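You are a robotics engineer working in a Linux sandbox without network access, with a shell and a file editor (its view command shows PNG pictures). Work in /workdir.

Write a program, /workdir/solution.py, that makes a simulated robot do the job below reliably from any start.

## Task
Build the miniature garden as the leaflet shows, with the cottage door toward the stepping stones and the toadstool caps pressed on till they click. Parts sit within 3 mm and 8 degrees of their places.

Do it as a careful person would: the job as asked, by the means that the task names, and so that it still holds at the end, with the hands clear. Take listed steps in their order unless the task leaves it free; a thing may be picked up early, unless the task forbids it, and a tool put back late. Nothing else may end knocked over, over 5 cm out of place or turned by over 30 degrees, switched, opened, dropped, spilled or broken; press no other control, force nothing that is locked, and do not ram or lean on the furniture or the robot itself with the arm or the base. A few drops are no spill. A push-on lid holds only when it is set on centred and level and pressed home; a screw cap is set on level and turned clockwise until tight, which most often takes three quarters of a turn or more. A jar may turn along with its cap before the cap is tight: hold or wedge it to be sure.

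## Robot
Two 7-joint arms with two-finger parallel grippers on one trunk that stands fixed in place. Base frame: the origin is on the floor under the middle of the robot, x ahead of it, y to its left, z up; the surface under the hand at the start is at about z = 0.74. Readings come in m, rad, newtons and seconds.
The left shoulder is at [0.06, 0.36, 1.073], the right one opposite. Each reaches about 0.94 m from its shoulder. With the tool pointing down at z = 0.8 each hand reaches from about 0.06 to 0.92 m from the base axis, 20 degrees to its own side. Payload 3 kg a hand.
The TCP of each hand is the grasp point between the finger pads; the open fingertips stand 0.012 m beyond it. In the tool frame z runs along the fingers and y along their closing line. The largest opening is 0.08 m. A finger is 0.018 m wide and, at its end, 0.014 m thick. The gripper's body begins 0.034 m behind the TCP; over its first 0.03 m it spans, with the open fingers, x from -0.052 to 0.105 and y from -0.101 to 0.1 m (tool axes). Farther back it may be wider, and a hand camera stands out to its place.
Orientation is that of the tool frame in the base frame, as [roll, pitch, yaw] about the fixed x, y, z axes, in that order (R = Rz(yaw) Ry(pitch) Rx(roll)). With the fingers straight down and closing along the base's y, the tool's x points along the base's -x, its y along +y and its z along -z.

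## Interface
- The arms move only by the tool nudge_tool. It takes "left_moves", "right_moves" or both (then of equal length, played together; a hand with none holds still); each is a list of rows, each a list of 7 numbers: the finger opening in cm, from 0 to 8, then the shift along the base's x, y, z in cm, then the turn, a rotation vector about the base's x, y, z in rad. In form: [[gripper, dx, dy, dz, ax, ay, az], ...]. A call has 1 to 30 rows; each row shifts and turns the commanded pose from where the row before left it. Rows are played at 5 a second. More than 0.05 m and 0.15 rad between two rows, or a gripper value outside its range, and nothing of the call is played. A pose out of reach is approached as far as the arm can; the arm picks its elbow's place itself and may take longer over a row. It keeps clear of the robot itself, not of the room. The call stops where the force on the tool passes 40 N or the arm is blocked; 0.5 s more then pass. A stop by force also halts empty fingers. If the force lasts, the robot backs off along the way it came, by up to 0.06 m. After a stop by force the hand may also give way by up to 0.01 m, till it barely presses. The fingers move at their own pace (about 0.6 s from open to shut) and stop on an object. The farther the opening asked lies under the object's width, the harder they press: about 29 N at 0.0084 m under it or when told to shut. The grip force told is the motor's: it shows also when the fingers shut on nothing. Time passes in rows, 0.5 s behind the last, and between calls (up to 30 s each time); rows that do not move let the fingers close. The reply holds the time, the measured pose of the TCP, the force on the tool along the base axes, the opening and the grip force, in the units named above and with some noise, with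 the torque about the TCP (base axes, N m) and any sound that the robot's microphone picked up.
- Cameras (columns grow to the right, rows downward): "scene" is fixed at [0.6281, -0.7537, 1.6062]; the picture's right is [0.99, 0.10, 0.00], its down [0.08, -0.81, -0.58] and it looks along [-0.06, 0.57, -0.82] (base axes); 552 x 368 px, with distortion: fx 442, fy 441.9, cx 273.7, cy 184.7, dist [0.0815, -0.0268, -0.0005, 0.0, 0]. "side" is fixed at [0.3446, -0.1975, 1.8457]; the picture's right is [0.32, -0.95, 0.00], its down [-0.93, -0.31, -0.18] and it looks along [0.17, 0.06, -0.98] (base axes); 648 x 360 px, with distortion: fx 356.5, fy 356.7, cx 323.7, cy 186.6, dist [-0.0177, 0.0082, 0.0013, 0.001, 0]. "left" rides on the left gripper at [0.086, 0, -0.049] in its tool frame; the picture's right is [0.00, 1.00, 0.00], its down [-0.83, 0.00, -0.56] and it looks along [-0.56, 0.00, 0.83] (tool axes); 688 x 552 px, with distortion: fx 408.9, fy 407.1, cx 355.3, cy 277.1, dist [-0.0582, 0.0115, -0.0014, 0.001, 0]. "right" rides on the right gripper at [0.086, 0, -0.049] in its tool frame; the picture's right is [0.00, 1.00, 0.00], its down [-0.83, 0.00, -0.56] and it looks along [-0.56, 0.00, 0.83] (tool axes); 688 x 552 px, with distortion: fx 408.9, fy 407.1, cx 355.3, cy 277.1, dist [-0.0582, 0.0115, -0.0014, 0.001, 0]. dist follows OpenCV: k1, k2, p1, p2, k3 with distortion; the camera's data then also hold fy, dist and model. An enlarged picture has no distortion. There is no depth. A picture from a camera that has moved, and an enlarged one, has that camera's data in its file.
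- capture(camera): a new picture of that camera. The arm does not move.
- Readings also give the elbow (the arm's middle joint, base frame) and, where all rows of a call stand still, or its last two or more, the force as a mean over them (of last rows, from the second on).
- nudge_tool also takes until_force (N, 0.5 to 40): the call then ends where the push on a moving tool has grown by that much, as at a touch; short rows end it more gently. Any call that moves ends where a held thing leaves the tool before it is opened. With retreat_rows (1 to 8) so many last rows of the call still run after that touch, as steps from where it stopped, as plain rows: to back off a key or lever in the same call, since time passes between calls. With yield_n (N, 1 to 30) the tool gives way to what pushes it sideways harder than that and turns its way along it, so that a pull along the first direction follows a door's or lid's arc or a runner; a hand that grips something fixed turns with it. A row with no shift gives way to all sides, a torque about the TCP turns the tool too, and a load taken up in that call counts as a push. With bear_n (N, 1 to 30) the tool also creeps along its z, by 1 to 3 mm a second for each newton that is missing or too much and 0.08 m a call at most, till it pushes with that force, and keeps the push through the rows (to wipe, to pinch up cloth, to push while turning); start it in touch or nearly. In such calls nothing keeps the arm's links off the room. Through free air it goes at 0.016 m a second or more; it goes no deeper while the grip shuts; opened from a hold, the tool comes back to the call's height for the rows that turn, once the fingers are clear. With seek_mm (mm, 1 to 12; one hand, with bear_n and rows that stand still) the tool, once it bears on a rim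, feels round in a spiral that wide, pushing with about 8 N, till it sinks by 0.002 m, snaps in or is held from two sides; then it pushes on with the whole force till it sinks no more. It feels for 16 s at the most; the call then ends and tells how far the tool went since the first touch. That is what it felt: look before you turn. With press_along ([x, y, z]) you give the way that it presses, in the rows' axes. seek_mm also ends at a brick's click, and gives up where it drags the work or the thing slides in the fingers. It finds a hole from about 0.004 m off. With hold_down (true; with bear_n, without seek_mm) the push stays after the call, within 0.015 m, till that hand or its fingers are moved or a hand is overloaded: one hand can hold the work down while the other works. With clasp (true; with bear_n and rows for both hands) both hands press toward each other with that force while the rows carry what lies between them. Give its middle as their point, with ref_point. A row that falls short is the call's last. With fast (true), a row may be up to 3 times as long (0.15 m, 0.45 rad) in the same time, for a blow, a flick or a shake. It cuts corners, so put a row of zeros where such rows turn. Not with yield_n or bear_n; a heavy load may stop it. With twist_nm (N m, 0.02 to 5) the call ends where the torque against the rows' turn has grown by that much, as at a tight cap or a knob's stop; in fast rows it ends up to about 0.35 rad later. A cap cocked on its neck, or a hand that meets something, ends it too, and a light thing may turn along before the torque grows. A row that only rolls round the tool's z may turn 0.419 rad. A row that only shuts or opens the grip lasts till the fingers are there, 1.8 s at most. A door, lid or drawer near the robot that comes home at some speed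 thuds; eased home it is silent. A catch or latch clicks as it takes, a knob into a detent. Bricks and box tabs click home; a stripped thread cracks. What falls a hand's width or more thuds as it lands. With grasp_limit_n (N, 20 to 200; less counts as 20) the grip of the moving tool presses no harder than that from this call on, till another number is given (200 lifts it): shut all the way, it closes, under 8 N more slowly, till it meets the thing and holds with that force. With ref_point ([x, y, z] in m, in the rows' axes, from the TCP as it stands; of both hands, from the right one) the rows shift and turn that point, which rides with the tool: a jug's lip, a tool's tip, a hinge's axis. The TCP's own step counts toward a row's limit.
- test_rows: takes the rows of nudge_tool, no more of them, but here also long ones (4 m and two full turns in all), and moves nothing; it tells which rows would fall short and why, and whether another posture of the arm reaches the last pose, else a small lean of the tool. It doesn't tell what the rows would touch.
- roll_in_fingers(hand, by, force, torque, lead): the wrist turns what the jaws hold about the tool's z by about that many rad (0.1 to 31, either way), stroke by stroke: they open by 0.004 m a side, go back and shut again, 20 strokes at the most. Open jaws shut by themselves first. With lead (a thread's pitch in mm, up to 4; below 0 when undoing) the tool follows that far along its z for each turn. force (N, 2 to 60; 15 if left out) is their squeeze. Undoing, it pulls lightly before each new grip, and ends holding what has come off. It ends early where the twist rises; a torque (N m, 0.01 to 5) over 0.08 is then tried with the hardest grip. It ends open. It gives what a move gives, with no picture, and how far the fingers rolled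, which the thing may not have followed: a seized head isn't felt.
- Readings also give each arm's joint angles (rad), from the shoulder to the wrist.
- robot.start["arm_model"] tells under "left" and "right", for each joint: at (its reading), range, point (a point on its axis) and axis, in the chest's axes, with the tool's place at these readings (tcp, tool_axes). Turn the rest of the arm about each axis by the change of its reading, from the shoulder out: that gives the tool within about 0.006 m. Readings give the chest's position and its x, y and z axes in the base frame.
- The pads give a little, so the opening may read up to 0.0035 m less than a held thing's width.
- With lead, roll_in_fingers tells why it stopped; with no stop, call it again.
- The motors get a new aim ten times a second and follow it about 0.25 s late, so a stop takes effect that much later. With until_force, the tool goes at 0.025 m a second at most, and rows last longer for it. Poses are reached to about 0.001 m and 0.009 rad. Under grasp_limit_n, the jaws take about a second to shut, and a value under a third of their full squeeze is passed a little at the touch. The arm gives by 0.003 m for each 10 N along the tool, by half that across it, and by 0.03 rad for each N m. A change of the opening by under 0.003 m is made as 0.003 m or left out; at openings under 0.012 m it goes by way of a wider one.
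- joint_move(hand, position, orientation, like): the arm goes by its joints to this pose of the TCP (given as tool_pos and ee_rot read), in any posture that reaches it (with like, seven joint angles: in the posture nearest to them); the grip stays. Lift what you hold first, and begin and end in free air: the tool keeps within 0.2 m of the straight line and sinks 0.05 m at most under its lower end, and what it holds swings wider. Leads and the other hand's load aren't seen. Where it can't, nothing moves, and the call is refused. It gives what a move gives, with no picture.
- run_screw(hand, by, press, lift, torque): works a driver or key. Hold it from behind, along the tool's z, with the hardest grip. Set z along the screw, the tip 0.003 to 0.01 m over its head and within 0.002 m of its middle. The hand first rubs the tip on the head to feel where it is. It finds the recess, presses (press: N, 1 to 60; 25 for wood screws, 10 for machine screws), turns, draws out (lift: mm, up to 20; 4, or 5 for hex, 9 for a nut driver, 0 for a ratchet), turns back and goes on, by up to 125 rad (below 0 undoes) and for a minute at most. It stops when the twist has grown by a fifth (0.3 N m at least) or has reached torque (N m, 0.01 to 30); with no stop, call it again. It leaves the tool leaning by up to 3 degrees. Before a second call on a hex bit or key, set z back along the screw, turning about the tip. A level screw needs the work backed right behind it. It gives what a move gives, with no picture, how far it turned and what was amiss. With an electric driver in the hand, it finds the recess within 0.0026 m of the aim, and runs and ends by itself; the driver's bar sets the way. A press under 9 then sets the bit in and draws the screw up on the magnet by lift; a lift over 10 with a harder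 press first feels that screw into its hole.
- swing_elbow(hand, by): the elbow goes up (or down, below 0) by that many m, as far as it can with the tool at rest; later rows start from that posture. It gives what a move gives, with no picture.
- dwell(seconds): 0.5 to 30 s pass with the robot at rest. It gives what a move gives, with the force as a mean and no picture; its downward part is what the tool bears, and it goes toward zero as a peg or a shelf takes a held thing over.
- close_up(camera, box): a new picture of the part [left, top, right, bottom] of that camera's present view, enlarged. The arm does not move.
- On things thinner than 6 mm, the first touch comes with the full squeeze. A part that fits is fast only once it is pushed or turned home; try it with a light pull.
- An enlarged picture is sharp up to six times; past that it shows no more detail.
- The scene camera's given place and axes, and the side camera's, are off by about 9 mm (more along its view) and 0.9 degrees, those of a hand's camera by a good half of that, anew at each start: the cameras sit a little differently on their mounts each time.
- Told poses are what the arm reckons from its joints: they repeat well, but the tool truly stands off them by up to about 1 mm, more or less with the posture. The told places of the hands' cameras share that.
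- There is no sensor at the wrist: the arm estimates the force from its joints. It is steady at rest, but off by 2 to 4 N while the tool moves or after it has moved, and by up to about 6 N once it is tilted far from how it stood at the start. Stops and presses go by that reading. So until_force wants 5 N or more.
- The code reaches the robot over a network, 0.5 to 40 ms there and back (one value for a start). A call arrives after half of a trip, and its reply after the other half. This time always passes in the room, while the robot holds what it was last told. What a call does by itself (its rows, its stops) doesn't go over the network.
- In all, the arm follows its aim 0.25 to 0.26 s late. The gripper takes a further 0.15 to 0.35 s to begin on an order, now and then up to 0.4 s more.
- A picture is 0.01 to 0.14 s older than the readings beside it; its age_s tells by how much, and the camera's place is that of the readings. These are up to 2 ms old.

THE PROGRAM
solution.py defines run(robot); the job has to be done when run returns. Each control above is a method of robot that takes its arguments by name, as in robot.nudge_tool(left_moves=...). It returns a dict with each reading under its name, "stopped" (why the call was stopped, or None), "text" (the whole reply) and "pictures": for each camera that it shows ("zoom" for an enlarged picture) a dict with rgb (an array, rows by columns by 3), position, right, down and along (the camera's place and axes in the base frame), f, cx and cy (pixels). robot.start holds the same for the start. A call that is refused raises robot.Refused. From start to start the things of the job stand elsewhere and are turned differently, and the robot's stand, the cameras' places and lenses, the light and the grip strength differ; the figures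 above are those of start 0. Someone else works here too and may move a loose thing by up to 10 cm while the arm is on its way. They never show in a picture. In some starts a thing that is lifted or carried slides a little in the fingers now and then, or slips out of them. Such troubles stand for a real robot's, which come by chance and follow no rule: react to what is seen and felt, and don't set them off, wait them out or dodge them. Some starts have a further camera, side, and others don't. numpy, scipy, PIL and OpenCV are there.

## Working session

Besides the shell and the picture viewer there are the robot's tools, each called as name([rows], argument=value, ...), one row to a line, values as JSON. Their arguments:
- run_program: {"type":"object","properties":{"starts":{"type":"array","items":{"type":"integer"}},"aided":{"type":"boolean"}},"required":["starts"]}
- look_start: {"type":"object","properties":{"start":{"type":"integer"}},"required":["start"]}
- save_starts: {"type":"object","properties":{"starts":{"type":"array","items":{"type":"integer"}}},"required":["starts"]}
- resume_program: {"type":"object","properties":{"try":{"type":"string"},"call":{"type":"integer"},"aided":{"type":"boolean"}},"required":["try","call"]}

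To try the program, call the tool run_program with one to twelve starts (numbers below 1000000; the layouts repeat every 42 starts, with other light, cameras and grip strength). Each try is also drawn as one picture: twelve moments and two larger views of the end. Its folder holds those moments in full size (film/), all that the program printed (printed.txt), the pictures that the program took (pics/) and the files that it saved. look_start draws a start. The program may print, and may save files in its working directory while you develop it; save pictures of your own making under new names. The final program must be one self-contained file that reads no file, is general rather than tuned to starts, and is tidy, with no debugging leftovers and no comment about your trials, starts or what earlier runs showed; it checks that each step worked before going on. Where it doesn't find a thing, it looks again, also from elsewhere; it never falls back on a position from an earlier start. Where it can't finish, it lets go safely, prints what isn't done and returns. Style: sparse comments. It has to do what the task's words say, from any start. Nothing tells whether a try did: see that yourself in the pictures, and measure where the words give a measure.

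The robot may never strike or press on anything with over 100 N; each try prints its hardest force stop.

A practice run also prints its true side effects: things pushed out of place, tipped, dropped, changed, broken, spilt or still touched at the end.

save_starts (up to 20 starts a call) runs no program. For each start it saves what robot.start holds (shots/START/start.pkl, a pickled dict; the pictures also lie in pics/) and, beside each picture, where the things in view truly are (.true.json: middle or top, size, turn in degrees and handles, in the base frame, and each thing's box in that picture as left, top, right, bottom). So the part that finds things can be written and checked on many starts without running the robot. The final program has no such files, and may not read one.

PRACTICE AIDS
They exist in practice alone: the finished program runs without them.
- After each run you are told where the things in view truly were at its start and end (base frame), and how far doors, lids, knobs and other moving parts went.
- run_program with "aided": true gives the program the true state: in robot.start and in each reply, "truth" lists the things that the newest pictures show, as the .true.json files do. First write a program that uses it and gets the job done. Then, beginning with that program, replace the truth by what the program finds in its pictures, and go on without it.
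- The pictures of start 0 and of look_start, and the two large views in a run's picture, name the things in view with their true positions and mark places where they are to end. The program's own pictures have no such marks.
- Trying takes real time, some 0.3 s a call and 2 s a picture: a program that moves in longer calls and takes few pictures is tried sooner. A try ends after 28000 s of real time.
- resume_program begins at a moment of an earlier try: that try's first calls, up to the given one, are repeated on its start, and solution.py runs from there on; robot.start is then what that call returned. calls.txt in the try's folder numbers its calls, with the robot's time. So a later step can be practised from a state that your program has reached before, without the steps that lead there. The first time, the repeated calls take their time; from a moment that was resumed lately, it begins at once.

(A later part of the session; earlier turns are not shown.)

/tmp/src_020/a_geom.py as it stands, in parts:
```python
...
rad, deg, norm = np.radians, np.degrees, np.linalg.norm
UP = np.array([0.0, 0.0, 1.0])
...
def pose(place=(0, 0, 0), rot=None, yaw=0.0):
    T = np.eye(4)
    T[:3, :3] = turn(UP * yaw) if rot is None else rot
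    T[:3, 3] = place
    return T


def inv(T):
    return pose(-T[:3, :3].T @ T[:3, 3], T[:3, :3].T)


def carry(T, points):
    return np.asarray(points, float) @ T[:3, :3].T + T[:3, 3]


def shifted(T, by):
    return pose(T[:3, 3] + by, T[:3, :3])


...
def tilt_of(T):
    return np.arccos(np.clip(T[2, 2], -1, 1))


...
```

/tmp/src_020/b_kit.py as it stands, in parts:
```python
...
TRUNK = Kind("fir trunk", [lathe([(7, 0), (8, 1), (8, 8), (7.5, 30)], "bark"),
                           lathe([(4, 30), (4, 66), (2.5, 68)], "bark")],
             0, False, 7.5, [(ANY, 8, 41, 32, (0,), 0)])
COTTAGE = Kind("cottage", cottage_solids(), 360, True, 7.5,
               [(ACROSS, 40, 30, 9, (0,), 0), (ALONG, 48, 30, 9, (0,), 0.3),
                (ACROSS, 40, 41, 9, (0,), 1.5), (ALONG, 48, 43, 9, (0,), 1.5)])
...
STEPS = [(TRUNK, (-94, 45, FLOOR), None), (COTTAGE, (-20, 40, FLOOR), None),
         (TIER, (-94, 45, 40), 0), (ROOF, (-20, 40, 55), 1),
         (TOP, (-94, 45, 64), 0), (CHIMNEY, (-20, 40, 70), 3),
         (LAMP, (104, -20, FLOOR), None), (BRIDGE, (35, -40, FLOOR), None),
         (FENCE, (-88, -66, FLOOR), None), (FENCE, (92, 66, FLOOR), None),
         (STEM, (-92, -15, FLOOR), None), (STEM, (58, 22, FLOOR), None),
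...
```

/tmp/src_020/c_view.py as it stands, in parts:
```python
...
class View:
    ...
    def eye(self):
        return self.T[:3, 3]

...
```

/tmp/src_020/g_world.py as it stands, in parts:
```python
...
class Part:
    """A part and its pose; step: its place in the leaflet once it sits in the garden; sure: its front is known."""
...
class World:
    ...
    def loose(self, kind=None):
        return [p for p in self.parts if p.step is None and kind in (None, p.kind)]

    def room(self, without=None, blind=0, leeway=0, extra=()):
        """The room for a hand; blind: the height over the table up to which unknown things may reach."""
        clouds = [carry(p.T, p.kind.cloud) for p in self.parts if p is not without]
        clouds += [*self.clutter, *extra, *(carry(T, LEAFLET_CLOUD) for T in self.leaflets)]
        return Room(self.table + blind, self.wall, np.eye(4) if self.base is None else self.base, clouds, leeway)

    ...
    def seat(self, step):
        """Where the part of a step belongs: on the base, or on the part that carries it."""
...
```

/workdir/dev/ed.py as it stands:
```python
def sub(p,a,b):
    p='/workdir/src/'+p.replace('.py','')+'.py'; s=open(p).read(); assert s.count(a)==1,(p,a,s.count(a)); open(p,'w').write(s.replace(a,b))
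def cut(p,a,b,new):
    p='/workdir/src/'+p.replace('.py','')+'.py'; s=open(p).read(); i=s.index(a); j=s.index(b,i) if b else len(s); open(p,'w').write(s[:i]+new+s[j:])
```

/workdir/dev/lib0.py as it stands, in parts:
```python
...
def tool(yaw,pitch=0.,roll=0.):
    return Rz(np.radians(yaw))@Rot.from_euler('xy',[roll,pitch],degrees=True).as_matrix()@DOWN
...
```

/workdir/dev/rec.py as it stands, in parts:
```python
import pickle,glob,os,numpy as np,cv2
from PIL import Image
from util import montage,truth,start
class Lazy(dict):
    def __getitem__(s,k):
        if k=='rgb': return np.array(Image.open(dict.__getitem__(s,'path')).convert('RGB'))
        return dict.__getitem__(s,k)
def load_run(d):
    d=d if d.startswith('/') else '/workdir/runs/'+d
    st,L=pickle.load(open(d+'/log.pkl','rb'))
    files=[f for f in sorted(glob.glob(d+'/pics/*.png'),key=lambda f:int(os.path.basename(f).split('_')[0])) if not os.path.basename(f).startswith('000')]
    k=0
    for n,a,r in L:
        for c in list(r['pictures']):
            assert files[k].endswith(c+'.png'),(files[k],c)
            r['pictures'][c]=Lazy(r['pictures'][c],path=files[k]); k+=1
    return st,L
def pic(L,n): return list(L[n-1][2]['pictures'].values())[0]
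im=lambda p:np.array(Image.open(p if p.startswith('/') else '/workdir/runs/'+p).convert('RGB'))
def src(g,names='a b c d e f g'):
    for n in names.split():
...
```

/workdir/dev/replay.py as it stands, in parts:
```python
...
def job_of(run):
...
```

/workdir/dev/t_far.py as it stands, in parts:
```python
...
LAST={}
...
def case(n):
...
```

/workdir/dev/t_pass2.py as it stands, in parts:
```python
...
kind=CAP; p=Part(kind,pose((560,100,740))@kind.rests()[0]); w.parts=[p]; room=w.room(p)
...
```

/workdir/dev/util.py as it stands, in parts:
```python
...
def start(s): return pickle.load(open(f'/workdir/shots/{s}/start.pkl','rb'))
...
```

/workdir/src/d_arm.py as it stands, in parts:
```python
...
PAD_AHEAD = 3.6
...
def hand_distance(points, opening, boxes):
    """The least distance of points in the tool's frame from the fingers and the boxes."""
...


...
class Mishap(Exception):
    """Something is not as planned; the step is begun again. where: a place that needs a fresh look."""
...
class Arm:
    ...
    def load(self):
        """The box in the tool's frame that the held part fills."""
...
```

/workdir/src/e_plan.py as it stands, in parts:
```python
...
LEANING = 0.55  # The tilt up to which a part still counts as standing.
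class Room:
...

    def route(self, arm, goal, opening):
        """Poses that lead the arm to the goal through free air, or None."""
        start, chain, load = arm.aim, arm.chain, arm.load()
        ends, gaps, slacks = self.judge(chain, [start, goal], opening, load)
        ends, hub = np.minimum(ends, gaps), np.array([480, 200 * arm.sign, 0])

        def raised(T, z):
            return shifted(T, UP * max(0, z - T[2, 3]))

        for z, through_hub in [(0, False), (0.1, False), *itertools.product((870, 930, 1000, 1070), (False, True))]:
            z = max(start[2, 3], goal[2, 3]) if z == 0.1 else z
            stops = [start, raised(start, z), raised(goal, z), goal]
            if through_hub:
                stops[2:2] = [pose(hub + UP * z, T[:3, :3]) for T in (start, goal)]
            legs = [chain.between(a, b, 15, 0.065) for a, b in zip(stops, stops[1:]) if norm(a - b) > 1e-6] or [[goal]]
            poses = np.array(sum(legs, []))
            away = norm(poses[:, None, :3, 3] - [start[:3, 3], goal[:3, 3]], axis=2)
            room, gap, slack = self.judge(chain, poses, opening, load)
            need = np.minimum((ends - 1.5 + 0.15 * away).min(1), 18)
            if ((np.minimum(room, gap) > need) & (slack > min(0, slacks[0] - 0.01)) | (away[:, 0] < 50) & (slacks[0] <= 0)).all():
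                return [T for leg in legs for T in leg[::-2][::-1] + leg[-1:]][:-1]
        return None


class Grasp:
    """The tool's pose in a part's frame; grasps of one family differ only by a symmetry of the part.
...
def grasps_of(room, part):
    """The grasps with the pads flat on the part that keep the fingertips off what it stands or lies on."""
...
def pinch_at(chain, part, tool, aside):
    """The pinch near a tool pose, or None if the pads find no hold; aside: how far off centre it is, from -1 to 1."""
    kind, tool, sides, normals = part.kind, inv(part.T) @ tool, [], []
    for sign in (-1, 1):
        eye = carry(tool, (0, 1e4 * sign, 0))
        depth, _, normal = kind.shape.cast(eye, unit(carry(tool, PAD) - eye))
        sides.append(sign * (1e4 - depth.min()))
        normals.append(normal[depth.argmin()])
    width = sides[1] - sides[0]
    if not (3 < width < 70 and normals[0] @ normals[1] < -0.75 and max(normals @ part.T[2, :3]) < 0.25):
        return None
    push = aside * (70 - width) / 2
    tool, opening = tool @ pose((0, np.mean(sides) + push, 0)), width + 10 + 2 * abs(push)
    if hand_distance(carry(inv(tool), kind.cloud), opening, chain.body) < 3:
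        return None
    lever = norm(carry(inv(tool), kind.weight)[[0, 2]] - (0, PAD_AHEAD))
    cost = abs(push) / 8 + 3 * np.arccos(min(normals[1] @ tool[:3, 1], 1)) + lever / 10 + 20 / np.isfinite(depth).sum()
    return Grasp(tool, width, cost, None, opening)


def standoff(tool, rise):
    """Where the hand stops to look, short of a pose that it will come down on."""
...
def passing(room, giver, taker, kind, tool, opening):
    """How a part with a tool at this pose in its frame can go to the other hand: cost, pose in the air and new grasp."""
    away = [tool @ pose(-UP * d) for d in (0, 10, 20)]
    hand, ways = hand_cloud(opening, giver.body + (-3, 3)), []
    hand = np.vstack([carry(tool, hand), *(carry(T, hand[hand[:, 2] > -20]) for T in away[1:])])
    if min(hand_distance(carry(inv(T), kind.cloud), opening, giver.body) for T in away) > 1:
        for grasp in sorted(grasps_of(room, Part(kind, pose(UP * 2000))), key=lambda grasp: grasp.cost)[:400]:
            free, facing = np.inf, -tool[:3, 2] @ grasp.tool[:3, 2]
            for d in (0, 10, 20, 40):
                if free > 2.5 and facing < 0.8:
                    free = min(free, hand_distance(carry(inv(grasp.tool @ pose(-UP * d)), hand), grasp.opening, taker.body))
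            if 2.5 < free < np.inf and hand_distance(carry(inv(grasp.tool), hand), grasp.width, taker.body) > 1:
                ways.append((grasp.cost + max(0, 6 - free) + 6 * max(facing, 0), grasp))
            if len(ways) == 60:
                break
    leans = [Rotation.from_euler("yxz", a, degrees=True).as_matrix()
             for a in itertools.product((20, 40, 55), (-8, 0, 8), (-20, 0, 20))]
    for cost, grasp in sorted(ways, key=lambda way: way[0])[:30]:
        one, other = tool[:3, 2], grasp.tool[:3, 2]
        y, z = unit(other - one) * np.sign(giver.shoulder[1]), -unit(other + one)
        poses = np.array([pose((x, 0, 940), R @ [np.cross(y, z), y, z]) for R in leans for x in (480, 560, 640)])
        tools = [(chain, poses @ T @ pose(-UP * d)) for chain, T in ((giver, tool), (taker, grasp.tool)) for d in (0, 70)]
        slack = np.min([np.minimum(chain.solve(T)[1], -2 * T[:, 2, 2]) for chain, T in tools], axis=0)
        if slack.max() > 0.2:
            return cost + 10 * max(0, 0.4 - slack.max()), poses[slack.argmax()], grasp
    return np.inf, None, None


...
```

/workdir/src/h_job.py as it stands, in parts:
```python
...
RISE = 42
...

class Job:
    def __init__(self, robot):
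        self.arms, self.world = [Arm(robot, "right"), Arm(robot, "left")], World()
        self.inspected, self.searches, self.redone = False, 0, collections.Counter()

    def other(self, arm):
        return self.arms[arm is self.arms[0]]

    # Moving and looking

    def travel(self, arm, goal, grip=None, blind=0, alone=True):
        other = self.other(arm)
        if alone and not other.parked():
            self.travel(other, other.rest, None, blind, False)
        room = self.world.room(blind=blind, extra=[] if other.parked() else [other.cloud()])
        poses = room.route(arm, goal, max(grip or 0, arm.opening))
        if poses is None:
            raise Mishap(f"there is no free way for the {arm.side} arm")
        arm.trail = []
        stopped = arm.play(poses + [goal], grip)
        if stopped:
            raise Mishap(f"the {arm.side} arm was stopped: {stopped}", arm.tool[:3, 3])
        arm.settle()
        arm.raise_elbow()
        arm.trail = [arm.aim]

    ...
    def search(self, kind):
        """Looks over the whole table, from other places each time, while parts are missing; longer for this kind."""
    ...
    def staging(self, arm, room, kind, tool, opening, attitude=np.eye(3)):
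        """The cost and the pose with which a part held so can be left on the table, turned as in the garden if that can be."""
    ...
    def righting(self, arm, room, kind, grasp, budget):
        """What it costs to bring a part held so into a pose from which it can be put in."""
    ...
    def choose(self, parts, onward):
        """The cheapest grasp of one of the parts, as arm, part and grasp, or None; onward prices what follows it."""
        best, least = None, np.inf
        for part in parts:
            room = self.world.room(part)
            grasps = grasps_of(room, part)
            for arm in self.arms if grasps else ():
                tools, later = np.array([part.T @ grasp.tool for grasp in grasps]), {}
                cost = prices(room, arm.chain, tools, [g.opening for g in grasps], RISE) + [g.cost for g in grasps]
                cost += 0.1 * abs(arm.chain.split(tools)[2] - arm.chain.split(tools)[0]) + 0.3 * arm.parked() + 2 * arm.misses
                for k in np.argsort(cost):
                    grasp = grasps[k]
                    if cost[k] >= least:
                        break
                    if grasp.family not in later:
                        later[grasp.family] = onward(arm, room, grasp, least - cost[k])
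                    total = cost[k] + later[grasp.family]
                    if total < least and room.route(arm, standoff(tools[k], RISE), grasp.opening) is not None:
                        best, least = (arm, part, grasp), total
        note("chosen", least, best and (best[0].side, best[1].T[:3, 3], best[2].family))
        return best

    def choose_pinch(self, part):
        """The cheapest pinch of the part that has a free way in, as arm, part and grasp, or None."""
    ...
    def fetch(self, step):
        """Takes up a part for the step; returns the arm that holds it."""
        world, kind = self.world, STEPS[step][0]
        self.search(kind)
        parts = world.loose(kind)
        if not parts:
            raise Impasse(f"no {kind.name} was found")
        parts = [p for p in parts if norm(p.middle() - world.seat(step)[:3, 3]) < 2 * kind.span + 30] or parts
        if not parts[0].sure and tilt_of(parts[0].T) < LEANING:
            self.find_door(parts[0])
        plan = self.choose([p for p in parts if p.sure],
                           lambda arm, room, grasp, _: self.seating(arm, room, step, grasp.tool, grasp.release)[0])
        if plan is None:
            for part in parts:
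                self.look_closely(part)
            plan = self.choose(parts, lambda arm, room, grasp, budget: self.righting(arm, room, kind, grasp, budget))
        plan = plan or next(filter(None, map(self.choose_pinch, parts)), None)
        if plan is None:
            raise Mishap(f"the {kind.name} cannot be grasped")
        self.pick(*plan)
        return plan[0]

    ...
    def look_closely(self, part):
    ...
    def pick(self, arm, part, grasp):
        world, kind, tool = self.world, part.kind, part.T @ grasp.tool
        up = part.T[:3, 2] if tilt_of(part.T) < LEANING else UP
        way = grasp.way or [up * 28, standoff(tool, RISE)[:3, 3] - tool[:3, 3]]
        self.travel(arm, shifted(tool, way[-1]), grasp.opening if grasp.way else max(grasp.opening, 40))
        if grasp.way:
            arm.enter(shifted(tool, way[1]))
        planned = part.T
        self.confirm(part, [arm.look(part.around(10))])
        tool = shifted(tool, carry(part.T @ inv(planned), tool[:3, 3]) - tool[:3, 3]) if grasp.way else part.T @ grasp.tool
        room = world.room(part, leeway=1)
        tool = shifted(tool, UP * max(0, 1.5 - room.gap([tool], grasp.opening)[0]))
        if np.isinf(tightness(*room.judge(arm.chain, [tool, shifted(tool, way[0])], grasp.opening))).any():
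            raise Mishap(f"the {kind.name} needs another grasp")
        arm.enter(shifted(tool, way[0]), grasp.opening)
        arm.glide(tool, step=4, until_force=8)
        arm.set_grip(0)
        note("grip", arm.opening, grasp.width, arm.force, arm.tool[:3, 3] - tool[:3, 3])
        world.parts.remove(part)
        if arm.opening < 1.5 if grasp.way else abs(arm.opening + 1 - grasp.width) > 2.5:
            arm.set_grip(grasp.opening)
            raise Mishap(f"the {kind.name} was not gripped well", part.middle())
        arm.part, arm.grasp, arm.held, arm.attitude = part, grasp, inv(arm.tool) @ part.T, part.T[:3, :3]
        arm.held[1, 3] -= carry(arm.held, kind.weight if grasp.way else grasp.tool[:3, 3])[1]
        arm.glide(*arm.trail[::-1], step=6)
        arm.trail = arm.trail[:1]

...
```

```bash
cd /workdir/dev; sed -n '276,330p' ../runs/021_start84/notes.txt | cut -c1-200 | grep -v ' lawn '; python3 - <<'E'
import pickle,numpy as np
st,L=pickle.load(open('/workdir/runs/021_start84/log.pkl','rb'))[:2]
for n in (296,297,298,363,364,403,404):
    name,k,r=L[n-1]
    print(n,name,{a:(len(b) if isinstance(b,list) else b) for a,b in k.items()})
    for s in('right','left'):
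        print('   ',s,r.get(s+'_tool_pos'),r.get(s+'_ft_force'),r.get(s+'_torque'),r.get(s+'_opening'),r.get(s+'_joint angles'))
    if 'right_moves' in k: print('   rows',np.round(k['right_moves'][0],2),np.round(k['right_moves'][-1],2))
E
```

```text
408 swing [ 0.96  0.85 -0.75  1.22  0.5   1.53 -0.25] [ 0.49  0.71 -0.    1.24 -0.    1.45 -0.01]
414 swing [ 1.1   0.54 -0.64  1.77  0.38  0.96  0.87] [0.54 0.45 0.   1.78 0.   0.91 1.1 ]
438 base [ 0.12 -0.16 -0.01] 0.02 0.79
438 base [ 0.2   0.01 -0.3 ] -0.03 0.78
438 base [-0.26 -0.1   0.21] -0.02 0.77
438 base [0.12 0.04 0.01] 0.01 0.82
438 refit fir top [ 663.66 -108.66  803.78] [-0.02 -0.02  0.02] [-0.04 -0.02  0.12] 0.84
438 refit chimney [ 590.49 -114.23  809.35] [ 0.01  0.05 -0.01] [0.03 0.23 0.11] 0.83
438 refit lamp post [458.27 -71.71 749.69] [0.04 0.07 0.09] [0.03 0.01 0.16] 0.86
438 refit footbridge [524.67 -42.73 750.24] [0.07 0.02 0.06] [-0.02 -0.03 -0.  ] 0.83
438 refit picket fence [642.77   0.95 750.  ] [ 0.01  0.05 -0.11] [ 0.01  0.05 -0.  ] 0.88
438 STEP 9 picket fence
439 held [-0.11  0.98  0.47] [ 0.   -0.64  0.06] tilt 125.76 0.86
439 hand over [640.   0. 940.] (4, 19, 0, 0, 90) [-0.29 -0.89 -0.35] [-0.29  0.89 -0.35]
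442 held [-0.85  0.89  2.63] [-0.08 -3.04  0.22] tilt 67.19 0.9
445 taken 3.4 4 [-1.8  0.2 -0.4] [ 0.58  0.71 -0.42  1.61  1.42  1.56  0.03] [-0.04  0.72  0.44  1.63  1.05  1.18 -1.45]
447 STEP 9 picket fence
448 held [-0.49  0.21 -2.68] [-0.    0.51  0.05] tilt 67.87 0.95
448 stage 0.16 [540. 100. 740.] 0.0
450 swing [ 1.36  0.84 -0.68  1.72  0.68  0.82  0.23] [ 0.77  0.69 -0.    1.75 -0.01  0.69  0.64]
453 hover1 [ 0.65 -0.39 26.47] [-0.7 -0.6  1.2]
454 hover [-0.45  0.71 26.57] [ 0.  -1.3  0.8]
455 stopped stopped in row 17 (right hand): the force on the tool changed by as much as was asked; the commanded pose now lies on the row's line, as far along as the tool got [-0.3  0.   1.2] 3.4
455 down [-0.31  1.25  0.07] [-0.3  0.   1.2] thud
465 sighting picket fence [539.76 100.09 739.61] 8.03 0.0 1.53
465 STEP 9 picket fence
465 chosen 4.53 ('right', array([539.76, 100.09, 739.61]), (4, 26, 0, 19, 90))
467 refit picket fence [539.65 100.25 739.98] [-0.11  0.16  0.36] [-0.    0.   -0.01] 0.93
470 grip 3.2 4 [0.4 0.4 0.8] [-0.57 -0.39  0.12]
472 held [-0.21  0.42  0.12] [-0.21  0.14  0.02] tilt 0.16 0.92
474 base [-0.09  0.34  0.05] -0.03 0.79
475 held [-0.67  0.09  1.26] [ 0.29 -1.67 -0.19] tilt 1.72 0.88
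476 hover1 [-0.09  0.1   9.86] [-0.6  0.2  1.2]
477 hover [-0.13  0.06 10.11] [-0.4  0.1  0.8]
478 stopped stopped in row 8 (right hand): the force on the tool changed by as much as was asked; the commanded pose now lies on the row's line, as far along as the tool got [-1.  -0.3  3.2] 3.2
478 down [-0.45  0.03  1.68] [-1.  -0.3  3.2] thud
483 refit picket fence [ 482.4  -155.05  750.39] [ 0.33 -0.34  0.35] [-0.01 -0.07  0.01] 0.95
483 STEP 10 toadstool stem
487 refit toadstool stem [ 580.72 -368.51  739.55] [ 0.25  0.41 -0.23] [-0. -0. -0.] 0.75
487 pinch 5.54 ('left', np.float64(16.660793293845927), np.float64(26.660793293845927), np.float64(1.8144309093348228), array([  0.,   0.,  35.,   0.,   0., 135.]))
487 FORCED toadstool stem [0.16 0.59 0.  ] True
492 refit toadstool stem [ 580.11 -369.68  739.62] [-0.61 -1.17  0.06] [-0.  0.  0.] 0.82
495 grip 15.2 16.66 [0.3 0.6 0.6] [ 0.43 -1.    0.48]
496 stage 0.12 [510.  70. 740.] 0.0
499 hover1 [-0.75 -0.37 25.86] [-0.6 -1.1  2.6]
500 hover [ 0.35  0.13 26.96] [ 0.1 -1.5  2.2]
501 stopped stopped in row 17 (left hand): the force on the tool changed by as much as was asked; the commanded pose now lies on the row's line, as far along as the tool got [-0.5  0.   2.8] 15.2
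296 nudge_tool {'right_moves': 18}
    right [0.662, -0.0819, 0.9712] [-1.4, 1.0, -0.6] [-0.23, 0.04, -0.24] 0.0164 [0.023, 0.627, 0.162, 1.665, 1.15, 1.393, 0.051]
    left [0.6516, -0.0073, 0.957] [0.5, -2.4, 2.5] [0.38, -0.16, -0.15] 0.0526 [0.122, 0.695, 0.232, 1.592, 1.133, 1.269, -1.447]
   rows [ 1.6   0.37  2.82 -0.76  0.07  0.02 -0.03] [1.6 0.  0.  0.  0.  0.  0. ]
297 nudge_tool {'right_moves': 15, 'until_force': 10}
    right [0.6497, -0.0407, 0.9559] [-0.5, 0.0, -1.5] [-0.1, 0.15, -0.24] 0.0163 [0.07, 0.637, 0.195, 1.691, 1.187, 1.307, 0.037]
    left [0.6517, -0.0044, 0.9554] [0.8, -2.0, 1.4] [0.3, -0.07, -0.29] 0.0526 [0.119, 0.695, 0.232, 1.593, 1.131, 1.272, -1.452]
   rows [ 1.6  -0.13  0.42 -0.15  0.    0.    0.  ] [ 1.6  -0.13  0.42 -0.15  0.    0.    0.  ]
298 nudge_tool {'right_moves': 9}
    right [0.6618, -0.0803, 0.9724] [-1.3, 2.2, -1.0] [-0.15, 0.31, -0.38] 0.0164 [0.019, 0.627, 0.171, 1.663, 1.143, 1.393, 0.061]
    left [0.6517, -0.0043, 0.9553] [0.9, -3.0, 1.6] [0.37, -0.02, -0.29] 0.0526 [0.119, 0.695, 0.232, 1.593, 1.131, 1.271, -1.452]
   rows [ 1.6   0.16 -0.5   0.2   0.    0.    0.  ] [1.6 0.  0.  0.  0.  0.  0. ]
363 nudge_tool {'right_moves': 18}
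    right [0.6687, -0.079, 0.972] [-2.1, 0.3, -0.3] [-0.2, 0.12, -0.53] 0.0163 [0.269, 0.656, -0.143, 1.59, 1.239, 1.524, 0.061]
    left [0.646, 0.0076, 0.9459] [-0.6, -2.5, 1.9] [0.35, -0.17, -0.03] 0.055 [-0.042, 0.721, 0.415, 1.628, 1.011, 1.206, -1.436]
   rows [ 1.6   0.4   2.83 -0.76  0.07  0.02 -0.03] [ 1.6  0.   0.   0.   0.   0.  -0. ]
364 nudge_tool {'right_moves': 15, 'until_force': 10}
    right [0.6532, -0.0316, 0.9516] [-0.4, -0.6, -0.3] [-0.11, 0.22, -0.23] 0.0163 [0.346, 0.668, -0.133, 1.621, 1.292, 1.445, 0.045]
    left [0.6458, 0.0108, 0.9433] [-0.7, 2.2, 1.2] [0.14, -0.1, 0.01] 0.055 [-0.045, 0.723, 0.414, 1.632, 1.009, 1.21, -1.443]
   rows [ 1.6  -0.14  0.41 -0.17  0.   -0.   -0.  ] [ 1.6  -0.14  0.41 -0.17  0.   -0.   -0.  ]
403 nudge_tool {'right_moves': 18}
    right [0.6658, -0.0822, 0.9725] [-1.2, 0.7, -1.2] [-0.14, 0.12, -0.29] 0.0163 [0.539, 0.698, -0.504, 1.614, 1.433, 1.669, 0.017]
    left [0.6495, -0.0036, 0.9509] [0.6, -2.5, 0.4] [0.2, -0.06, -0.15] 0.055 [-0.04, 0.728, 0.431, 1.625, 1.052, 1.185, -1.449]
   rows [ 1.6   0.38  2.81 -0.75  0.07  0.02 -0.03] [ 1.6  0.  -0.   0.   0.   0.  -0. ]
404 nudge_tool {'right_moves': 14, 'until_force': 10}
    right [0.6535, -0.0441, 0.9576] [0.9, -0.2, -0.6] [-0.11, 0.22, -0.23] 0.0164 [0.604, 0.702, -0.492, 1.646, 1.477, 1.604, 0.009]
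    left [0.6497, -0.0003, 0.9494] [-0.4, -0.9, 2.0] [0.34, -0.17, -0.15] 0.055 [-0.044, 0.728, 0.429, 1.627, 1.051, 1.189, -1.454]
   rows [ 1.6  -0.14  0.44 -0.17  0.   -0.   -0.  ] [ 1.6  -0.14  0.44 -0.17  0.   -0.   -0.  ]
```

```bash
cd /workdir/dev; cp -r ../src /tmp/src_021; python3 - <<'E'
from ed import *
sub('e_plan','''    def route(self, arm, goal, opening):
        """Poses that lead the arm to the goal through free air, or None."""''','''    def route(self, arm, goal, opening, margin=18):
        """Poses that lead the arm to the goal through free air, with this margin away from their ends, or None."""''')
sub('e_plan','''        for z, through_hub in [(0, False), (0.1, False), *itertools.product((870, 930, 1000, 1070), (False, True))]:
            z = max(start[2, 3], goal[2, 3]) if z == 0.1 else z
            stops = [start, raised(start, z), raised(goal, z), goal]
            if through_hub:
                stops[2:2] = [pose(hub + UP * z, T[:3, :3]) for T in (start, goal)]
''','''        def drawn_in(T, z):
            out = (T[:3, 3] - chain.shoulder) * (1, 1, 0)
            return shifted(raised(T, z), -out * max(0, 1 - 520 / norm(out)))

        def at_hub(T, z):
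            return pose(hub + UP * z, T[:3, :3])

        level = max(start[2, 3], goal[2, 3])
        for z, via in [(0, raised), (level, raised), *itertools.product((870, 930, 1000, 1070), (raised, at_hub, drawn_in))]:
            stops = [start, raised(start, z), via(start, z), via(goal, z), raised(goal, z), goal]
''')
sub('e_plan','need = np.minimum((ends - 1.5 + 0.15 * away).min(1), 18)','need = np.minimum((ends - 1.5 + 0.15 * away).min(1), margin)')
sub('h_job','''        poses = room.route(arm, goal, max(grip or 0, arm.opening))
''','''        opening = max(grip or 0, arm.opening)
        poses = room.route(arm, goal, opening) or room.route(arm, goal, opening, 6)
''')
sub('e_plan','''    cost = abs(push) / 8 + 3 * np.arccos(min(normals[1] @ tool[:3, 1], 1)) + lever / 10 + 20 / np.isfinite(depth).sum()
    return Grasp(tool, width, cost, None, opening)''','''    steady = min(kind.tipping, 1 if tilt_of(part.T) < LEANING else 0.4)
    cost = abs(push) / 6 / steady ** 2 + 4 * np.arccos(min(normals[1] @ tool[:3, 1], 1)) + lever / 6
    return Grasp(tool, width, cost + 20 / np.isfinite(depth).sum(), None, opening)''')
sub('h_job','''            for part in parts:
                self.look_closely(part)
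''','''            for part in parts:
                if part is not measured:
                    self.look_closely(part)
''')
sub('h_job','''        world, kind = self.world, STEPS[step][0]
        self.search(kind)''','''        world, kind = self.world, STEPS[step][0]
        measured, self.measured = self.measured, None
        self.search(kind)''')
sub('h_job','''            raise Mishap(f"the {kind.name} needs another grasp")''','''            self.measured = part
            raise Mishap(f"the {kind.name} needs another grasp")''')
sub('h_job','''class Job:
    def __init__(self, robot):''','''class Job:
    """measured: a part whose pose has just been taken from the place where the hand was to grasp it."""

    def __init__(self, robot):''')
sub('h_job','''        self.inspected, self.searches, self.redone = False, 0, collections.Counter()''','''        self.inspected, self.measured, self.searches, self.redone = False, None, 0, collections.Counter()''')
E
grep -n 'grip\|stage\|MISHAP\|pinch' ../runs/021_start91/notes.txt | head; python3 - <<'E'
import pickle,numpy as np
st,L=pickle.load(open('/workdir/runs/021_start91/log.pkl','rb'))[:2]
for n in range(76,82):
    name,k,r=L[n-1]
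    print(n,name,r.get('left_tool_pos'),r.get('left_ee_rot'),r.get('left_joint angles'))
E
```

```text
64:43 grip 7.0 8 [-1.   1.2 -2.4] [-0.22  0.35  0.09]
74:60 pinch inf None
79:72 pinch 5.0 ('left', np.float64(49.07128206285779), np.float64(59.07128206285779), np.float64(4.180257572495776), array([  0.,   0.,  35.,   0.,   0., 135.]))
81:78 grip 41.0 49.07 [-2.  -0.2  2.1] [-0.48 -0.49 -0.45]
82:79 stage 1.42 [360.  10. 740.] 0.0
83:79 MISHAP there is no free way for the left arm
85:80 stage 1.42 [360.  10. 740.] 0.0
86:80 MISHAP there is no free way for the left arm
88:81 stage 1.42 [360.  10. 740.] 0.0
89:81 MISHAP there is no free way for the left arm
76 nudge_tool [0.9189, 0.2818, 0.7895] [-3.14, -0.85, -0.752] [-0.007, 1.286, 0.124, 0.911, 1.03, 0.506, 1.56]
77 nudge_tool [0.9189, 0.2821, 0.7718] [-3.14, -0.852, -0.752] [-0.007, 1.339, 0.129, 0.86, 1.026, 0.504, 1.557]
78 nudge_tool [0.9192, 0.2821, 0.772] [-3.136, -0.853, -0.756] [-0.007, 1.34, 0.131, 0.859, 1.028, 0.503, 1.552]
79 nudge_tool [0.9202, 0.2815, 0.9067] [-3.138, -0.852, -0.752] [0.002, 1.025, 0.084, 1.1, 0.988, 0.553, 1.665]
80 nudge_tool [0.9202, 0.2816, 0.9068] [-3.138, -0.852, -0.752] [0.002, 1.025, 0.084, 1.1, 0.988, 0.553, 1.665]
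81 nudge_tool [0.9202, 0.2816, 0.9068] [-3.138, -0.852, -0.752] [0.002, 1.025, 0.084, 1.1, 0.988, 0.553, 1.665]
```

```bash
cd /workdir/dev; cat > t_route.py <<'E'
from replay import *
j=job_of('021_start91'); w=j.world; arm=j.arms[1]
t=w.loose(TRUNK)[0]; t.T=w.seat(0); t.step=0
part=w.loose(COTTAGE)[0]; w.parts.remove(part)
R=Rotation.from_euler('xyz',[-3.138,-0.852,-0.752]).as_matrix()
arm.part=part; arm.held=inv(pose((919.2,282.1,772),R))@part.T; arm.aim=arm.tool=pose((920.2,281.6,906.8),R); arm.opening=41
room=w.room()
cost,goal=j.staging(arm,room,COTTAGE,inv(arm.held),80,part.T[:3,:3]); print(cost,goal[:3,3])
for m in (18,6):
    t=time.time(); r=room.route(arm,standoff(goal@inv(arm.held),25),41,m); print(m,r and len(r),time.time()-t)
    if r: print(np.array(r)[::4,:3,3].round())
E
python3 t_route.py
```

```text
1.4105921158616344 [360.  10. 740.]
18 None 0.47409939765930176
6 34 0.27697014808654785
[[ 920.  282.  920.]
 [ 920.  282. 1000.]
 [ 828.  242. 1000.]
 [ 723.  196. 1000.]
 [ 618.  150. 1000.]
 [ 513.  105. 1000.]
 [ 408.   59. 1000.]
 [ 382.   48.  958.]
 [ 382.   48.  845.]]
```

```bash
cd /workdir/dev; cat >> t_route.py <<'E'
orig=room.judge
def judge(chain,tools,opening,load=None):
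    r=orig(chain,tools,opening,load)
    if len(tools)>2:
        T=np.array(tools); k=np.argmin(np.minimum(r[0],r[1])); s=r[2].argmin()
        print(len(tools),'top',T[:,2,3].max().round(),'room',round(min(r[0][k],r[1][k]),1),T[k,:3,3].round(),'slack',r[2][s].round(2),T[s,:3,3].round(), 'first',np.minimum(r[0],r[1])[:14].round())
    else: print(r)
    return r
room.judge=judge
room.route(arm,standoff(goal@inv(arm.held),25),41)
E
python3 t_route.py | tail -16
```

```text
 [ 382.   48.  845.]]
(array([41.45, 15.17]), array([106.83,  46.24]), array([0.34, 0.56]))
41 top 905.0 room 0.0 [868. 259. 898.] slack 0.32 [881. 264. 900.] first [30. 17.  6.  0.  0.  0.  0.  0.  1. 11. 22. 36. 55. 60.]
47 top 907.0 room 0.0 [868. 259. 907.] slack 0.33 [894. 270. 907.] first [29. 16.  4.  0.  0.  0.  0.  2. 11. 22. 38. 60. 60. 60.]
45 top 906.0 room 0.0 [868. 259. 903.] slack 0.33 [894. 270. 905.] first [29. 17.  4.  0.  0.  0.  0.  0.  7. 18. 31. 54. 60. 60.]
206 top 906.0 room -1.0 [843. 267. 900.] slack -2.35 [480. 200. 870.] first [36. 31. 26. 22. 17. 13.  9.  6.  4.  0.  0.  0.  0.  0.]
68 top 907.0 room -1.0 [831. 290. 907.] slack -0.53 [578. 313. 907.] first [35. 29. 23. 18. 18. -1. -1. -1. -1. -1. -1. -1. -1. -1.]
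51 top 930.0 room 0.0 [881. 264. 930.] slack 0.31 [920. 282. 930.] first [39. 36. 23. 11.  0.  0.  0.  0.  0. 10. 22. 42. 60. 60.]
212 top 930.0 room -1.0 [829. 265. 930.] slack -2.12 [480. 200. 930.] first [39. 36. 30. 25. 21. 16. 11.  7.  3.  0.  0.  1.  0.  2.]
74 top 930.0 room -1.0 [816. 291. 930.] slack -0.45 [578. 313. 930.] first [39. 36. 30. 23. 18. 18. 60. 60. -1. -1. -1. -1. -1. -1.]
61 top 1000.0 room 7.6 [ 907.  276. 1000.] slack 0.2 [ 920.  282. 1000.] first [38. 35. 32. 28. 25. 20. 16.  8.  9. 12. 15. 18. 60. 60.]
222 top 1000.0 room -1.0 [ 770.  254. 1000.] slack -1.72 [ 480.  200. 1000.] first [38. 35. 32. 28. 25. 20. 16. 10.  9. 10. 10. 12. 14. 16.]
84 top 1000.0 room -1.0 [ 742.  298. 1000.] slack -0.21 [ 578.  313. 1000.] first [38. 35. 32. 28. 25. 20. 16. 14. 21. 60. 60. 60. 60. 60.]
69 top 1070.0 room 15.2 [382.  48. 817.] slack 0.08 [ 920.  282. 1070.] first [38. 34. 30. 27. 23. 17. 17. 22. 60. 60. 60. 60. 60. 60.]
230 top 1070.0 room -1.0 [ 666.  234. 1070.] slack -1.16 [ 480.  200. 1070.] first [38. 34. 30. 27. 23. 17. 17. 22. 60. 60. 60. 60. 60. 60.]
92 top 1070.0 room 15.2 [382.  48. 817.] slack 0.06 [ 578.  313. 1070.] first [38. 34. 30. 27. 23. 17. 17. 22. 60. 60. 60. 60. 60. 60.]
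```

```bash
cd /workdir/dev; python3 - <<'E'
from ed import *
sub('h_job','''        poses = room.route(arm, goal, opening) or room.route(arm, goal, opening, 6)
''','''        poses = next(filter(None, (room.route(arm, goal, opening, margin) for margin in (18, 12, 6))), None)
''')
E
cat > t_far5.py <<'E'
from t_far import *
import replay
for n in eval(sys.argv[1]):
    j,part,desc=case(n); t=time.time(); kind=part.kind; how='G'; w=j.world
    plan=j.choose([part],lambda arm,room,g,b:j.righting(arm,room,kind,g,b))
    if plan is None: how='P'; plan=j.choose_pinch(part)
    out=''
    if plan:
        arm,_,g=plan; tool=part.T@g.tool; w.parts.remove(part)
        arm.part,arm.grasp,arm.held=part,g,inv(g.tool); arm.aim=arm.tool=shifted(tool,g.way[-1]) if g.way else standoff(tool,RISE); arm.opening=g.width
        room=w.room(); cost,goal=j.staging(arm,room,kind,g.tool,g.release,part.T[:3,:3] if g.way else np.eye(3))
        if goal is None or np.isinf(cost): out='NO STAGE'
        else:
            calls=[0]; orig=room.judge
            def judge(*a): calls[0]+=1; return orig(*a)
            room.judge=judge; out='NO ROUTE'
            for m in (18,12,6):
                calls[0]=0
                if room.route(arm,standoff(goal@g.tool,25),g.width,m): out=f'margin {m} variant {calls[0]-2}'; break
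        if how=='P':
            pads=carry(tool,(0,0,PAD_AHEAD)); out+=f' | push {(g.opening-g.width-10)/2:.0f} h {pads[2]-740:.0f} pitch {deg(np.arccos(-tool[2,2])):.0f} cam {np.sign(tool[2,0]):.0f} cost {g.cost:.1f} total {LAST["pinch"]:.1f}'
    print(desc,how if plan else 'NONE',out,round(time.time()-t),flush=True)
E
(timeout 570 python3 t_far5.py "[-1,-2,-3,-4]+list(range(0,60,2))" > /tmp/f5a.txt 2>&1 &); timeout 570 python3 t_far5.py "range(1,70,2)" > /tmp/f5b.txt 2>&1; sleep 3; cat /tmp/f5a.txt /tmp/f5b.txt | cut -c1-190
```

```text
real43 P margin 18 variant 8 | push 20 h 29 pitch 35 cam -1 cost 20.4 total 32.7 31
real43 P margin 18 variant 8 | push 6 h 32 pitch 37 cam -1 cost 9.6 total 26.1 27
real43 P margin 18 variant 8 | push 11 h 30 pitch 34 cam -1 cost 12.9 total 25.9 29
real43 P margin 18 variant 8 | push 8 h 30 pitch 34 cam -1 cost 10.7 total 25.4 29
0 fir trunk        side  1 reach 857 lx 85 gap 21 wall 109 yaw 50 G margin 12 variant 5 1
2 lower fir tier   side  1 reach 849 lx 37 gap 47 wall 158 yaw -155 G margin 18 variant 0 0
4 fir top          side  1 reach 887 lx 75 gap 84 wall 129 yaw 70 G margin 18 variant 0 0
6 lamp post        side -1 reach 854 lx 86 gap 70 wall 97 yaw 49 G margin 18 variant 5 0
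8 picket fence     side -1 reach 824 lx 78 gap 54 wall 129 yaw 149 G margin 18 variant 2 0
10 toadstool stem   side  1 reach 839 lx 27 gap 75 wall 180 yaw -22 G margin 18 variant 0 1
12 toadstool cap    side -1 reach 833 lx 38 gap 73 wall 172 yaw 20 G margin 18 variant 0 0
14 fir trunk        side  1 reach 863 lx 110 gap 81 wall 88 yaw -73 G margin 18 variant 0 1
16 lower fir tier   side -1 reach 819 lx 56 gap 96 wall 135 yaw 120 G margin 18 variant 2 0
18 fir top          side -1 reach 873 lx 75 gap 64 wall 132 yaw -116 P margin 18 variant 5 | push 0 h 14 pitch 44 cam 1 cost 1.8 total 4.8 18
20 lamp post        side -1 reach 863 lx 60 gap 25 wall 143 yaw 21 G margin 18 variant 5 0
22 picket fence     side -1 reach 840 lx 95 gap 46 wall 111 yaw 87 P margin 18 variant 1 | push 0 h 31 pitch 38 cam 1 cost 6.4 total 6.4 18
24 toadstool stem   side -1 reach 834 lx 35 gap 71 wall 167 yaw 176 G margin 18 variant 0 1
26 toadstool cap    side -1 reach 860 lx 110 gap 70 wall 91 yaw 68 G margin 18 variant 2 1
28 fir trunk        side -1 reach 834 lx 96 gap 43 wall 116 yaw 29 G margin 18 variant 4 1
30 lower fir tier   side -1 reach 875 lx 52 gap 95 wall 130 yaw -39 G margin 18 variant 1 0
32 fir top          side -1 reach 835 lx 47 gap 68 wall 168 yaw 3 G margin 18 variant 0 0
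34 lamp post        side -1 reach 873 lx 158 gap 90 wall 78 yaw 1 P margin 18 variant 5 | push 0 h 37 pitch 34 cam -1 cost 2.9 total 3.2 16
36 picket fence     side  1 reach 830 lx 102 gap 62 wall 130 yaw -9 P margin 18 variant 0 | push 0 h 12 pitch 17 cam -1 cost 3.1 total 3.1 17
38 toadstool stem   side -1 reach 858 lx 108 gap 75 wall 93 yaw 138 G margin 18 variant 5 1
40 toadstool cap    side -1 reach 845 lx 34 gap 30 wall 162 yaw 148 G margin 18 variant 0 0
42 fir trunk        side -1 reach 875 lx 126 gap 80 wall 76 yaw 142 G margin 18 variant 8 1
44 lower fir tier   side  1 reach 833 lx 39 gap 34 wall 172 yaw -21 G margin 18 variant 0 0
46 fir top          side -1 reach 823 lx 17 gap 70 wall 179 yaw -49 G margin 18 variant 0 0
48 lamp post        side -1 reach 889 lx 95 gap 50 wall 112 yaw 72 P margin 18 variant 8 | push 0 h 38 pitch 57 cam 1 cost 4.8 total 9.0 18
50 picket fence     side -1 reach 869 lx 66 gap 29 wall 140 yaw 45 G margin 18 variant 2 0
52 toadstool stem   side  1 reach 825 lx 23 gap 25 wall 182 yaw 34 G margin 18 variant 0 1
54 toadstool cap    side -1 reach 879 lx 91 gap 73 wall 123 yaw 52 P margin 18 variant 1 | push 0 h 16 pitch 46 cam 1 cost 3.0 total 6.8 18
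56 fir trunk        side  1 reach 841 lx 47 gap 68 wall 165 yaw 144 G margin 18 variant 0 0
58 lower fir tier   side -1 reach 846 lx 28 gap 44 wall 155 yaw 56 G margin 18 variant 1 0
1 cottage          side -1 reach 820 lx 85 gap 86 wall 131 yaw 164 G margin 18 variant 0 1
3 cottage roof     side  1 reach 824 lx 87 gap 58 wall 131 yaw 64 G margin 18 variant 0 0
5 chimney          side -1 reach 819 lx 77 gap 52 wall 131 yaw 18 P margin 18 variant 0 | push 0 h 21 pitch 27 cam -1 cost 2.2 total 2.2 23
7 footbridge       side -1 reach 823 lx 93 gap 93 wall 133 yaw -108 G margin 18 variant 4 1
9 picket fence     side  1 reach 883 lx 142 gap 64 wall 67 yaw 10 P margin 18 variant 0 | push 0 h 35 pitch 36 cam -1 cost 8.0 total 8.5 22
11 toadstool stem   side  1 reach 826 lx 110 gap 98 wall 129 yaw 82 G margin 18 variant 0 1
13 toadstool cap    side -1 reach 883 lx 80 gap 97 wall 123 yaw 22 P margin 18 variant 0 | push 2 h 14 pitch 40 cam 1 cost 2.6 total 4.8 19
15 cottage          side  1 reach 831 lx 111 gap 95 wall 119 yaw 7 G margin 18 variant 4 1
17 cottage roof     side -1 reach 826 lx 77 gap 54 wall 125 yaw -115 G margin 18 variant 4 0
19 chimney          side -1 reach 876 lx 144 gap 82 wall 76 yaw -144 G margin 18 variant 5 0
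21 footbridge       side -1 reach 887 lx 68 gap 55 wall 115 yaw -97 P margin 18 variant 11 | push 0 h 33 pitch 55 cam 1 cost 9.6 total 12.5 24
23 picket fence     side -1 reach 886 lx 149 gap 20 wall 68 yaw -98 P margin 18 variant 11 | push 0 h 33 pitch 56 cam 1 cost 8.0 total 12.4 21
25 toadstool stem   side -1 reach 840 lx 71 gap 83 wall 112 yaw 59 G margin 18 variant 0 1
27 toadstool cap    side  1 reach 824 lx 90 gap 71 wall 139 yaw -1 G margin 18 variant 0 1
29 cottage          side -1 reach 869 lx 122 gap 69 wall 82 yaw 93 P margin 18 variant 0 | push 0 h 25 pitch 29 cam -1 cost 3.9 total 4.1 20
31 cottage roof     side -1 reach 873 lx 116 gap 30 wall 79 yaw -82 P margin 18 variant 11 | push 0 h 19 pitch 52 cam 1 cost 4.6 total 12.4 19
33 chimney          side  1 reach 883 lx 72 gap 80 wall 131 yaw -142 P margin 18 variant 0 | push 0 h 26 pitch 51 cam 1 cost 2.4 total 5.4 18
35 footbridge       side -1 reach 851 lx 55 gap 87 wall 154 yaw 81 G margin 18 variant 2 0
37 picket fence     side -1 reach 834 lx 90 gap 98 wall 116 yaw 26 G margin 18 variant 2 0
39 toadstool stem   side -1 reach 881 lx 162 gap 21 wall 71 yaw -137 NONE  22
41 toadstool cap    side -1 reach 889 lx 70 gap 60 wall 115 yaw -118 NONE  14
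43 cottage          side -1 reach 840 lx 45 gap 80 wall 162 yaw 106 G margin 18 variant 0 0
45 cottage roof     side  1 reach 867 lx 140 gap 61 wall 96 yaw 25 P margin 18 variant 0 | push 0 h 18 pitch 45 cam 1 cost 2.7 total 3.7 17
47 chimney          side -1 reach 829 lx 64 gap 35 wall 121 yaw -16 P margin 18 variant 0 | push 0 h 21 pitch 50 cam 1 cost 1.9 total 1.9 19
49 footbridge       side -1 reach 845 lx 74 gap 77 wall 107 yaw 14 G margin 18 variant 0 0
51 picket fence     side -1 reach 817 lx 43 gap 84 wall 135 yaw -66 G margin 18 variant 4 0
53 toadstool stem   side  1 reach 882 lx 101 gap 91 wall 120 yaw 38 P margin 18 variant 11 | push 0 h 23 pitch 52 cam 1 cost 3.5 total 6.5 22
55 toadstool cap    side -1 reach 817 lx 16 gap 68 wall 185 yaw 148 G margin 18 variant 0 1
57 cottage          side  1 reach 846 lx 31 gap 54 wall 167 yaw -69 G margin 18 variant 0 0
59 cottage roof     side -1 reach 830 lx 32 gap 19 wall 171 yaw 30 G margin 18 variant 2 0
61 chimney          side  1 reach 878 lx 115 gap 72 wall 76 yaw 96 P margin 18 variant 0 | push 0 h 21 pitch 50 cam 1 cost 3.9 total 6.8 19
63 footbridge       side -1 reach 835 lx 34 gap 49 wall 166 yaw 115 G margin 18 variant 0 0
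65 picket fence     side -1 reach 849 lx 119 gap 42 wall 101 yaw 17 P margin 18 variant 1 | push 0 h 33 pitch 41 cam 1 cost 7.0 total 7.0 16
67 toadstool stem   side -1 reach 825 lx 86 gap 44 wall 125 yaw 143 G margin 18 variant 3 1
69 toadstool cap    side  1 reach 845 lx 94 gap 42 wall 108 yaw -140 G margin 18 variant 2 1
```

```bash
cd /workdir/dev; python3 - <<'E'
from ed import *
sub('e_plan','''        for grasp in sorted(grasps_of(room, Part(kind, pose(UP * 2000))), key=lambda grasp: grasp.cost)[:400]:
            free, facing = np.inf, -tool[:3, 2] @ grasp.tool[:3, 2]
            for d in (0, 10, 20, 40):
                if free > 2.5 and facing < 0.8:
                    free = min(free, hand_distance(carry(inv(grasp.tool @ pose(-UP * d)), hand), grasp.opening, taker.body))
            if 2.5 < free < np.inf and hand_distance(carry(inv(grasp.tool), hand), grasp.width, taker.body) > 1:
                ways.append((grasp.cost + max(0, 6 - free) + 6 * max(facing, 0), grasp))
            if len(ways) == 60:
                break
''','''        for grasp in sorted(grasps_of(room, Part(kind, pose(UP * 2000))), key=lambda grasp: grasp.cost)[:400]:
            facing = -tool[:3, 2] @ grasp.tool[:3, 2]
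            if facing < 0.8 and spare(grasp, grasp.width, (0,)) > 1 and (free := spare(grasp, grasp.opening)) > 2.5:
                ways.append((grasp.cost + max(0, 6 - free) + 6 * max(facing, 0), grasp))
            if len(ways) == 60:
                break
''')
sub('e_plan','''    if min(hand_distance(carry(inv(T), kind.cloud), opening, giver.body) for T in away) > 1:
''','''
    def spare(grasp, width, depths=(0, 10, 20, 40)):
        return min(hand_distance(carry(inv(grasp.tool @ pose(-UP * d)), hand), width, taker.body) for d in depths)

    if min(hand_distance(carry(inv(T), kind.cloud), opening, giver.body) for T in away) > 1:
''')
sub('e_plan','''        if slack.max() > 0.2:
''','''        if slack.max() > 0.2:
            wider = (width for width in np.minimum(grasp.opening + np.array([18, 12, 6]), 80) if spare(grasp, width) > 4)
            grasp.opening = next(wider, grasp.opening)
''')
E
python3 --version; cat t_pass2.py | head -30; cat build.py; cat shim.py | head -120
```

```text
Python 3.13.15
from t_plan import *
import cProfile,pstats
j,w=prep('012_start3'); w.parts=[]; w.base=pose((520,-300,740)); rng=np.random.default_rng(1)
kind=CAP; p=Part(kind,pose((560,100,740))@kind.rests()[0]); w.parts=[p]; room=w.room(p)
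G=grasps_of(room,p); fam={g.family:g for g in G}; print(len(G),len(fam))
def go():
  for f,g in list(fam.items())[::3]:
    t=time.time(); c,M,g2=j.passing(j.arms[0],room,kind,g.tool,g.release); print(f,round(g.cost,1),c,g2 and g2.family,round(time.time()-t,1))
cProfile.run('go()','/tmp/prof'); pstats.Stats('/tmp/prof').sort_stats('cumtime').print_stats(9)
import sys,glob,re,ast
src=''.join(open(f).read() for f in sorted(glob.glob('/workdir/src/*.py')))
if 'final' in sys.argv:
    lines=src.split('\n'); drop=set()
    for n in ast.walk(ast.parse(src)):
        if isinstance(n,ast.Expr) and isinstance(n.value,ast.Call) and getattr(n.value.func,'id','')=='note': drop|=set(range(n.lineno-1,n.end_lineno))
    src='\n'.join(l for i,l in enumerate(lines) if i not in drop)
else:
    src+=open('/workdir/dev/shim.py').read()
    for f in sys.argv[1:]: src+=open(f).read()
compile(src,'solution.py','exec')
open('/workdir/solution.py','w').write(src); print(len(src.split('\n')),'lines')


# ---------------------------------------------------------------- development only
import time as _time, pickle as _pickle, traceback as _tb
np.set_printoptions(precision=2, suppress=True, linewidth=200)
_LOG, _N, _F = [], [0], []


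def note(*words, views=(), part=None, edges=None, world=None):
    if not _F:
        _F.append(open("notes.txt", "w"))
    print(_N[0], *[round(float(w), 2) if isinstance(w, (float, np.floating)) else w for w in words], file=_F[0], flush=True)
    if world is not None:
        _pickle.dump({**vars(world), "parts": [(p.kind.name, p.T, p.step) for p in world.parts]}, open("world.pkl", "wb"))
    for v in views[-1:]:
        fn, T = (part[0].edges, part[1]) if part else edges
        im = v.rgb.copy()
        pts = carry(T, fn(carry(inv(T), v.eye))[0])
        for q in v.project(pts[v.unhidden(pts)]):
            cv2.circle(im, (int(np.clip(q[0], -99, 999) * 8), int(np.clip(q[1], -99, 999) * 8)), 7, (255, 0, 255), -1, cv2.LINE_AA, 3)
        cv2.imwrite("dbg_%03d_%s.jpg" % (_N[0], str(words[0])), im[::-1, ::-1, ::-1])


class _Rec:
    def __init__(self, robot):
        self._r, self.start, self.Refused = robot, robot.start, robot.Refused

    def __getattr__(self, name):
        def call(**k):
            _N[0] += 1
            r = getattr(self._r, name)(**k)
            _LOG.append((name, k, {**r, "pictures": {c: {**p, "rgb": None} for c, p in r.get("pictures", {}).items()}}))
            return r
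        return call


def _verdict(rec):
    th = rec.capture(camera="scene")["truth"]
    th = th["things"] if isinstance(th, dict) else th
    P = lambda t: pose((t["centre"][0] * 1000, t["centre"][1] * 1000, t["foot_top_z"][0] * 1000), yaw=rad(t["yaw"]))
    base, bad, worst = [P(t) for t in th if t["name"] == "garden base"][0], [], np.zeros(3)
    for kind, seat, _ in STEPS[:14]:
        c = [(inv(base @ pose(seat)) @ P(t), t["tilt"]) for t in th if t["name"] == kind.name]
        if not c:
            bad.append(kind.name + " unseen")
            continue
        o, tilt = min(c, key=lambda o: norm(o[0][:3, 3]))
        e = np.array([norm(o[:2, 3]), abs(o[2, 3]), max(tilt, abs(deg(wrap(yaw_of(o), kind.period))) if kind.keyed else 0)])
        if (e > (3, 3, 8)).any():
            bad.append(f"{kind.name} {e.round()}")
        else:
            worst = np.maximum(worst, e)
    print("VERDICT", bad[:3] or "ok", len(bad), worst)


_run = run


def run(robot):
    t = _time.time()
    try:
        rec = _Rec(robot)
        _run(rec)
        if "truth" in robot.start:
            _verdict(rec)
    except Exception:
        print(_tb.format_exc()[-700:])
    finally:
        print("real time", round(_time.time() - t), "cpu", round(_time.process_time()))
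        _pickle.dump((robot.start, _LOG), open("log.pkl", "wb"))
```

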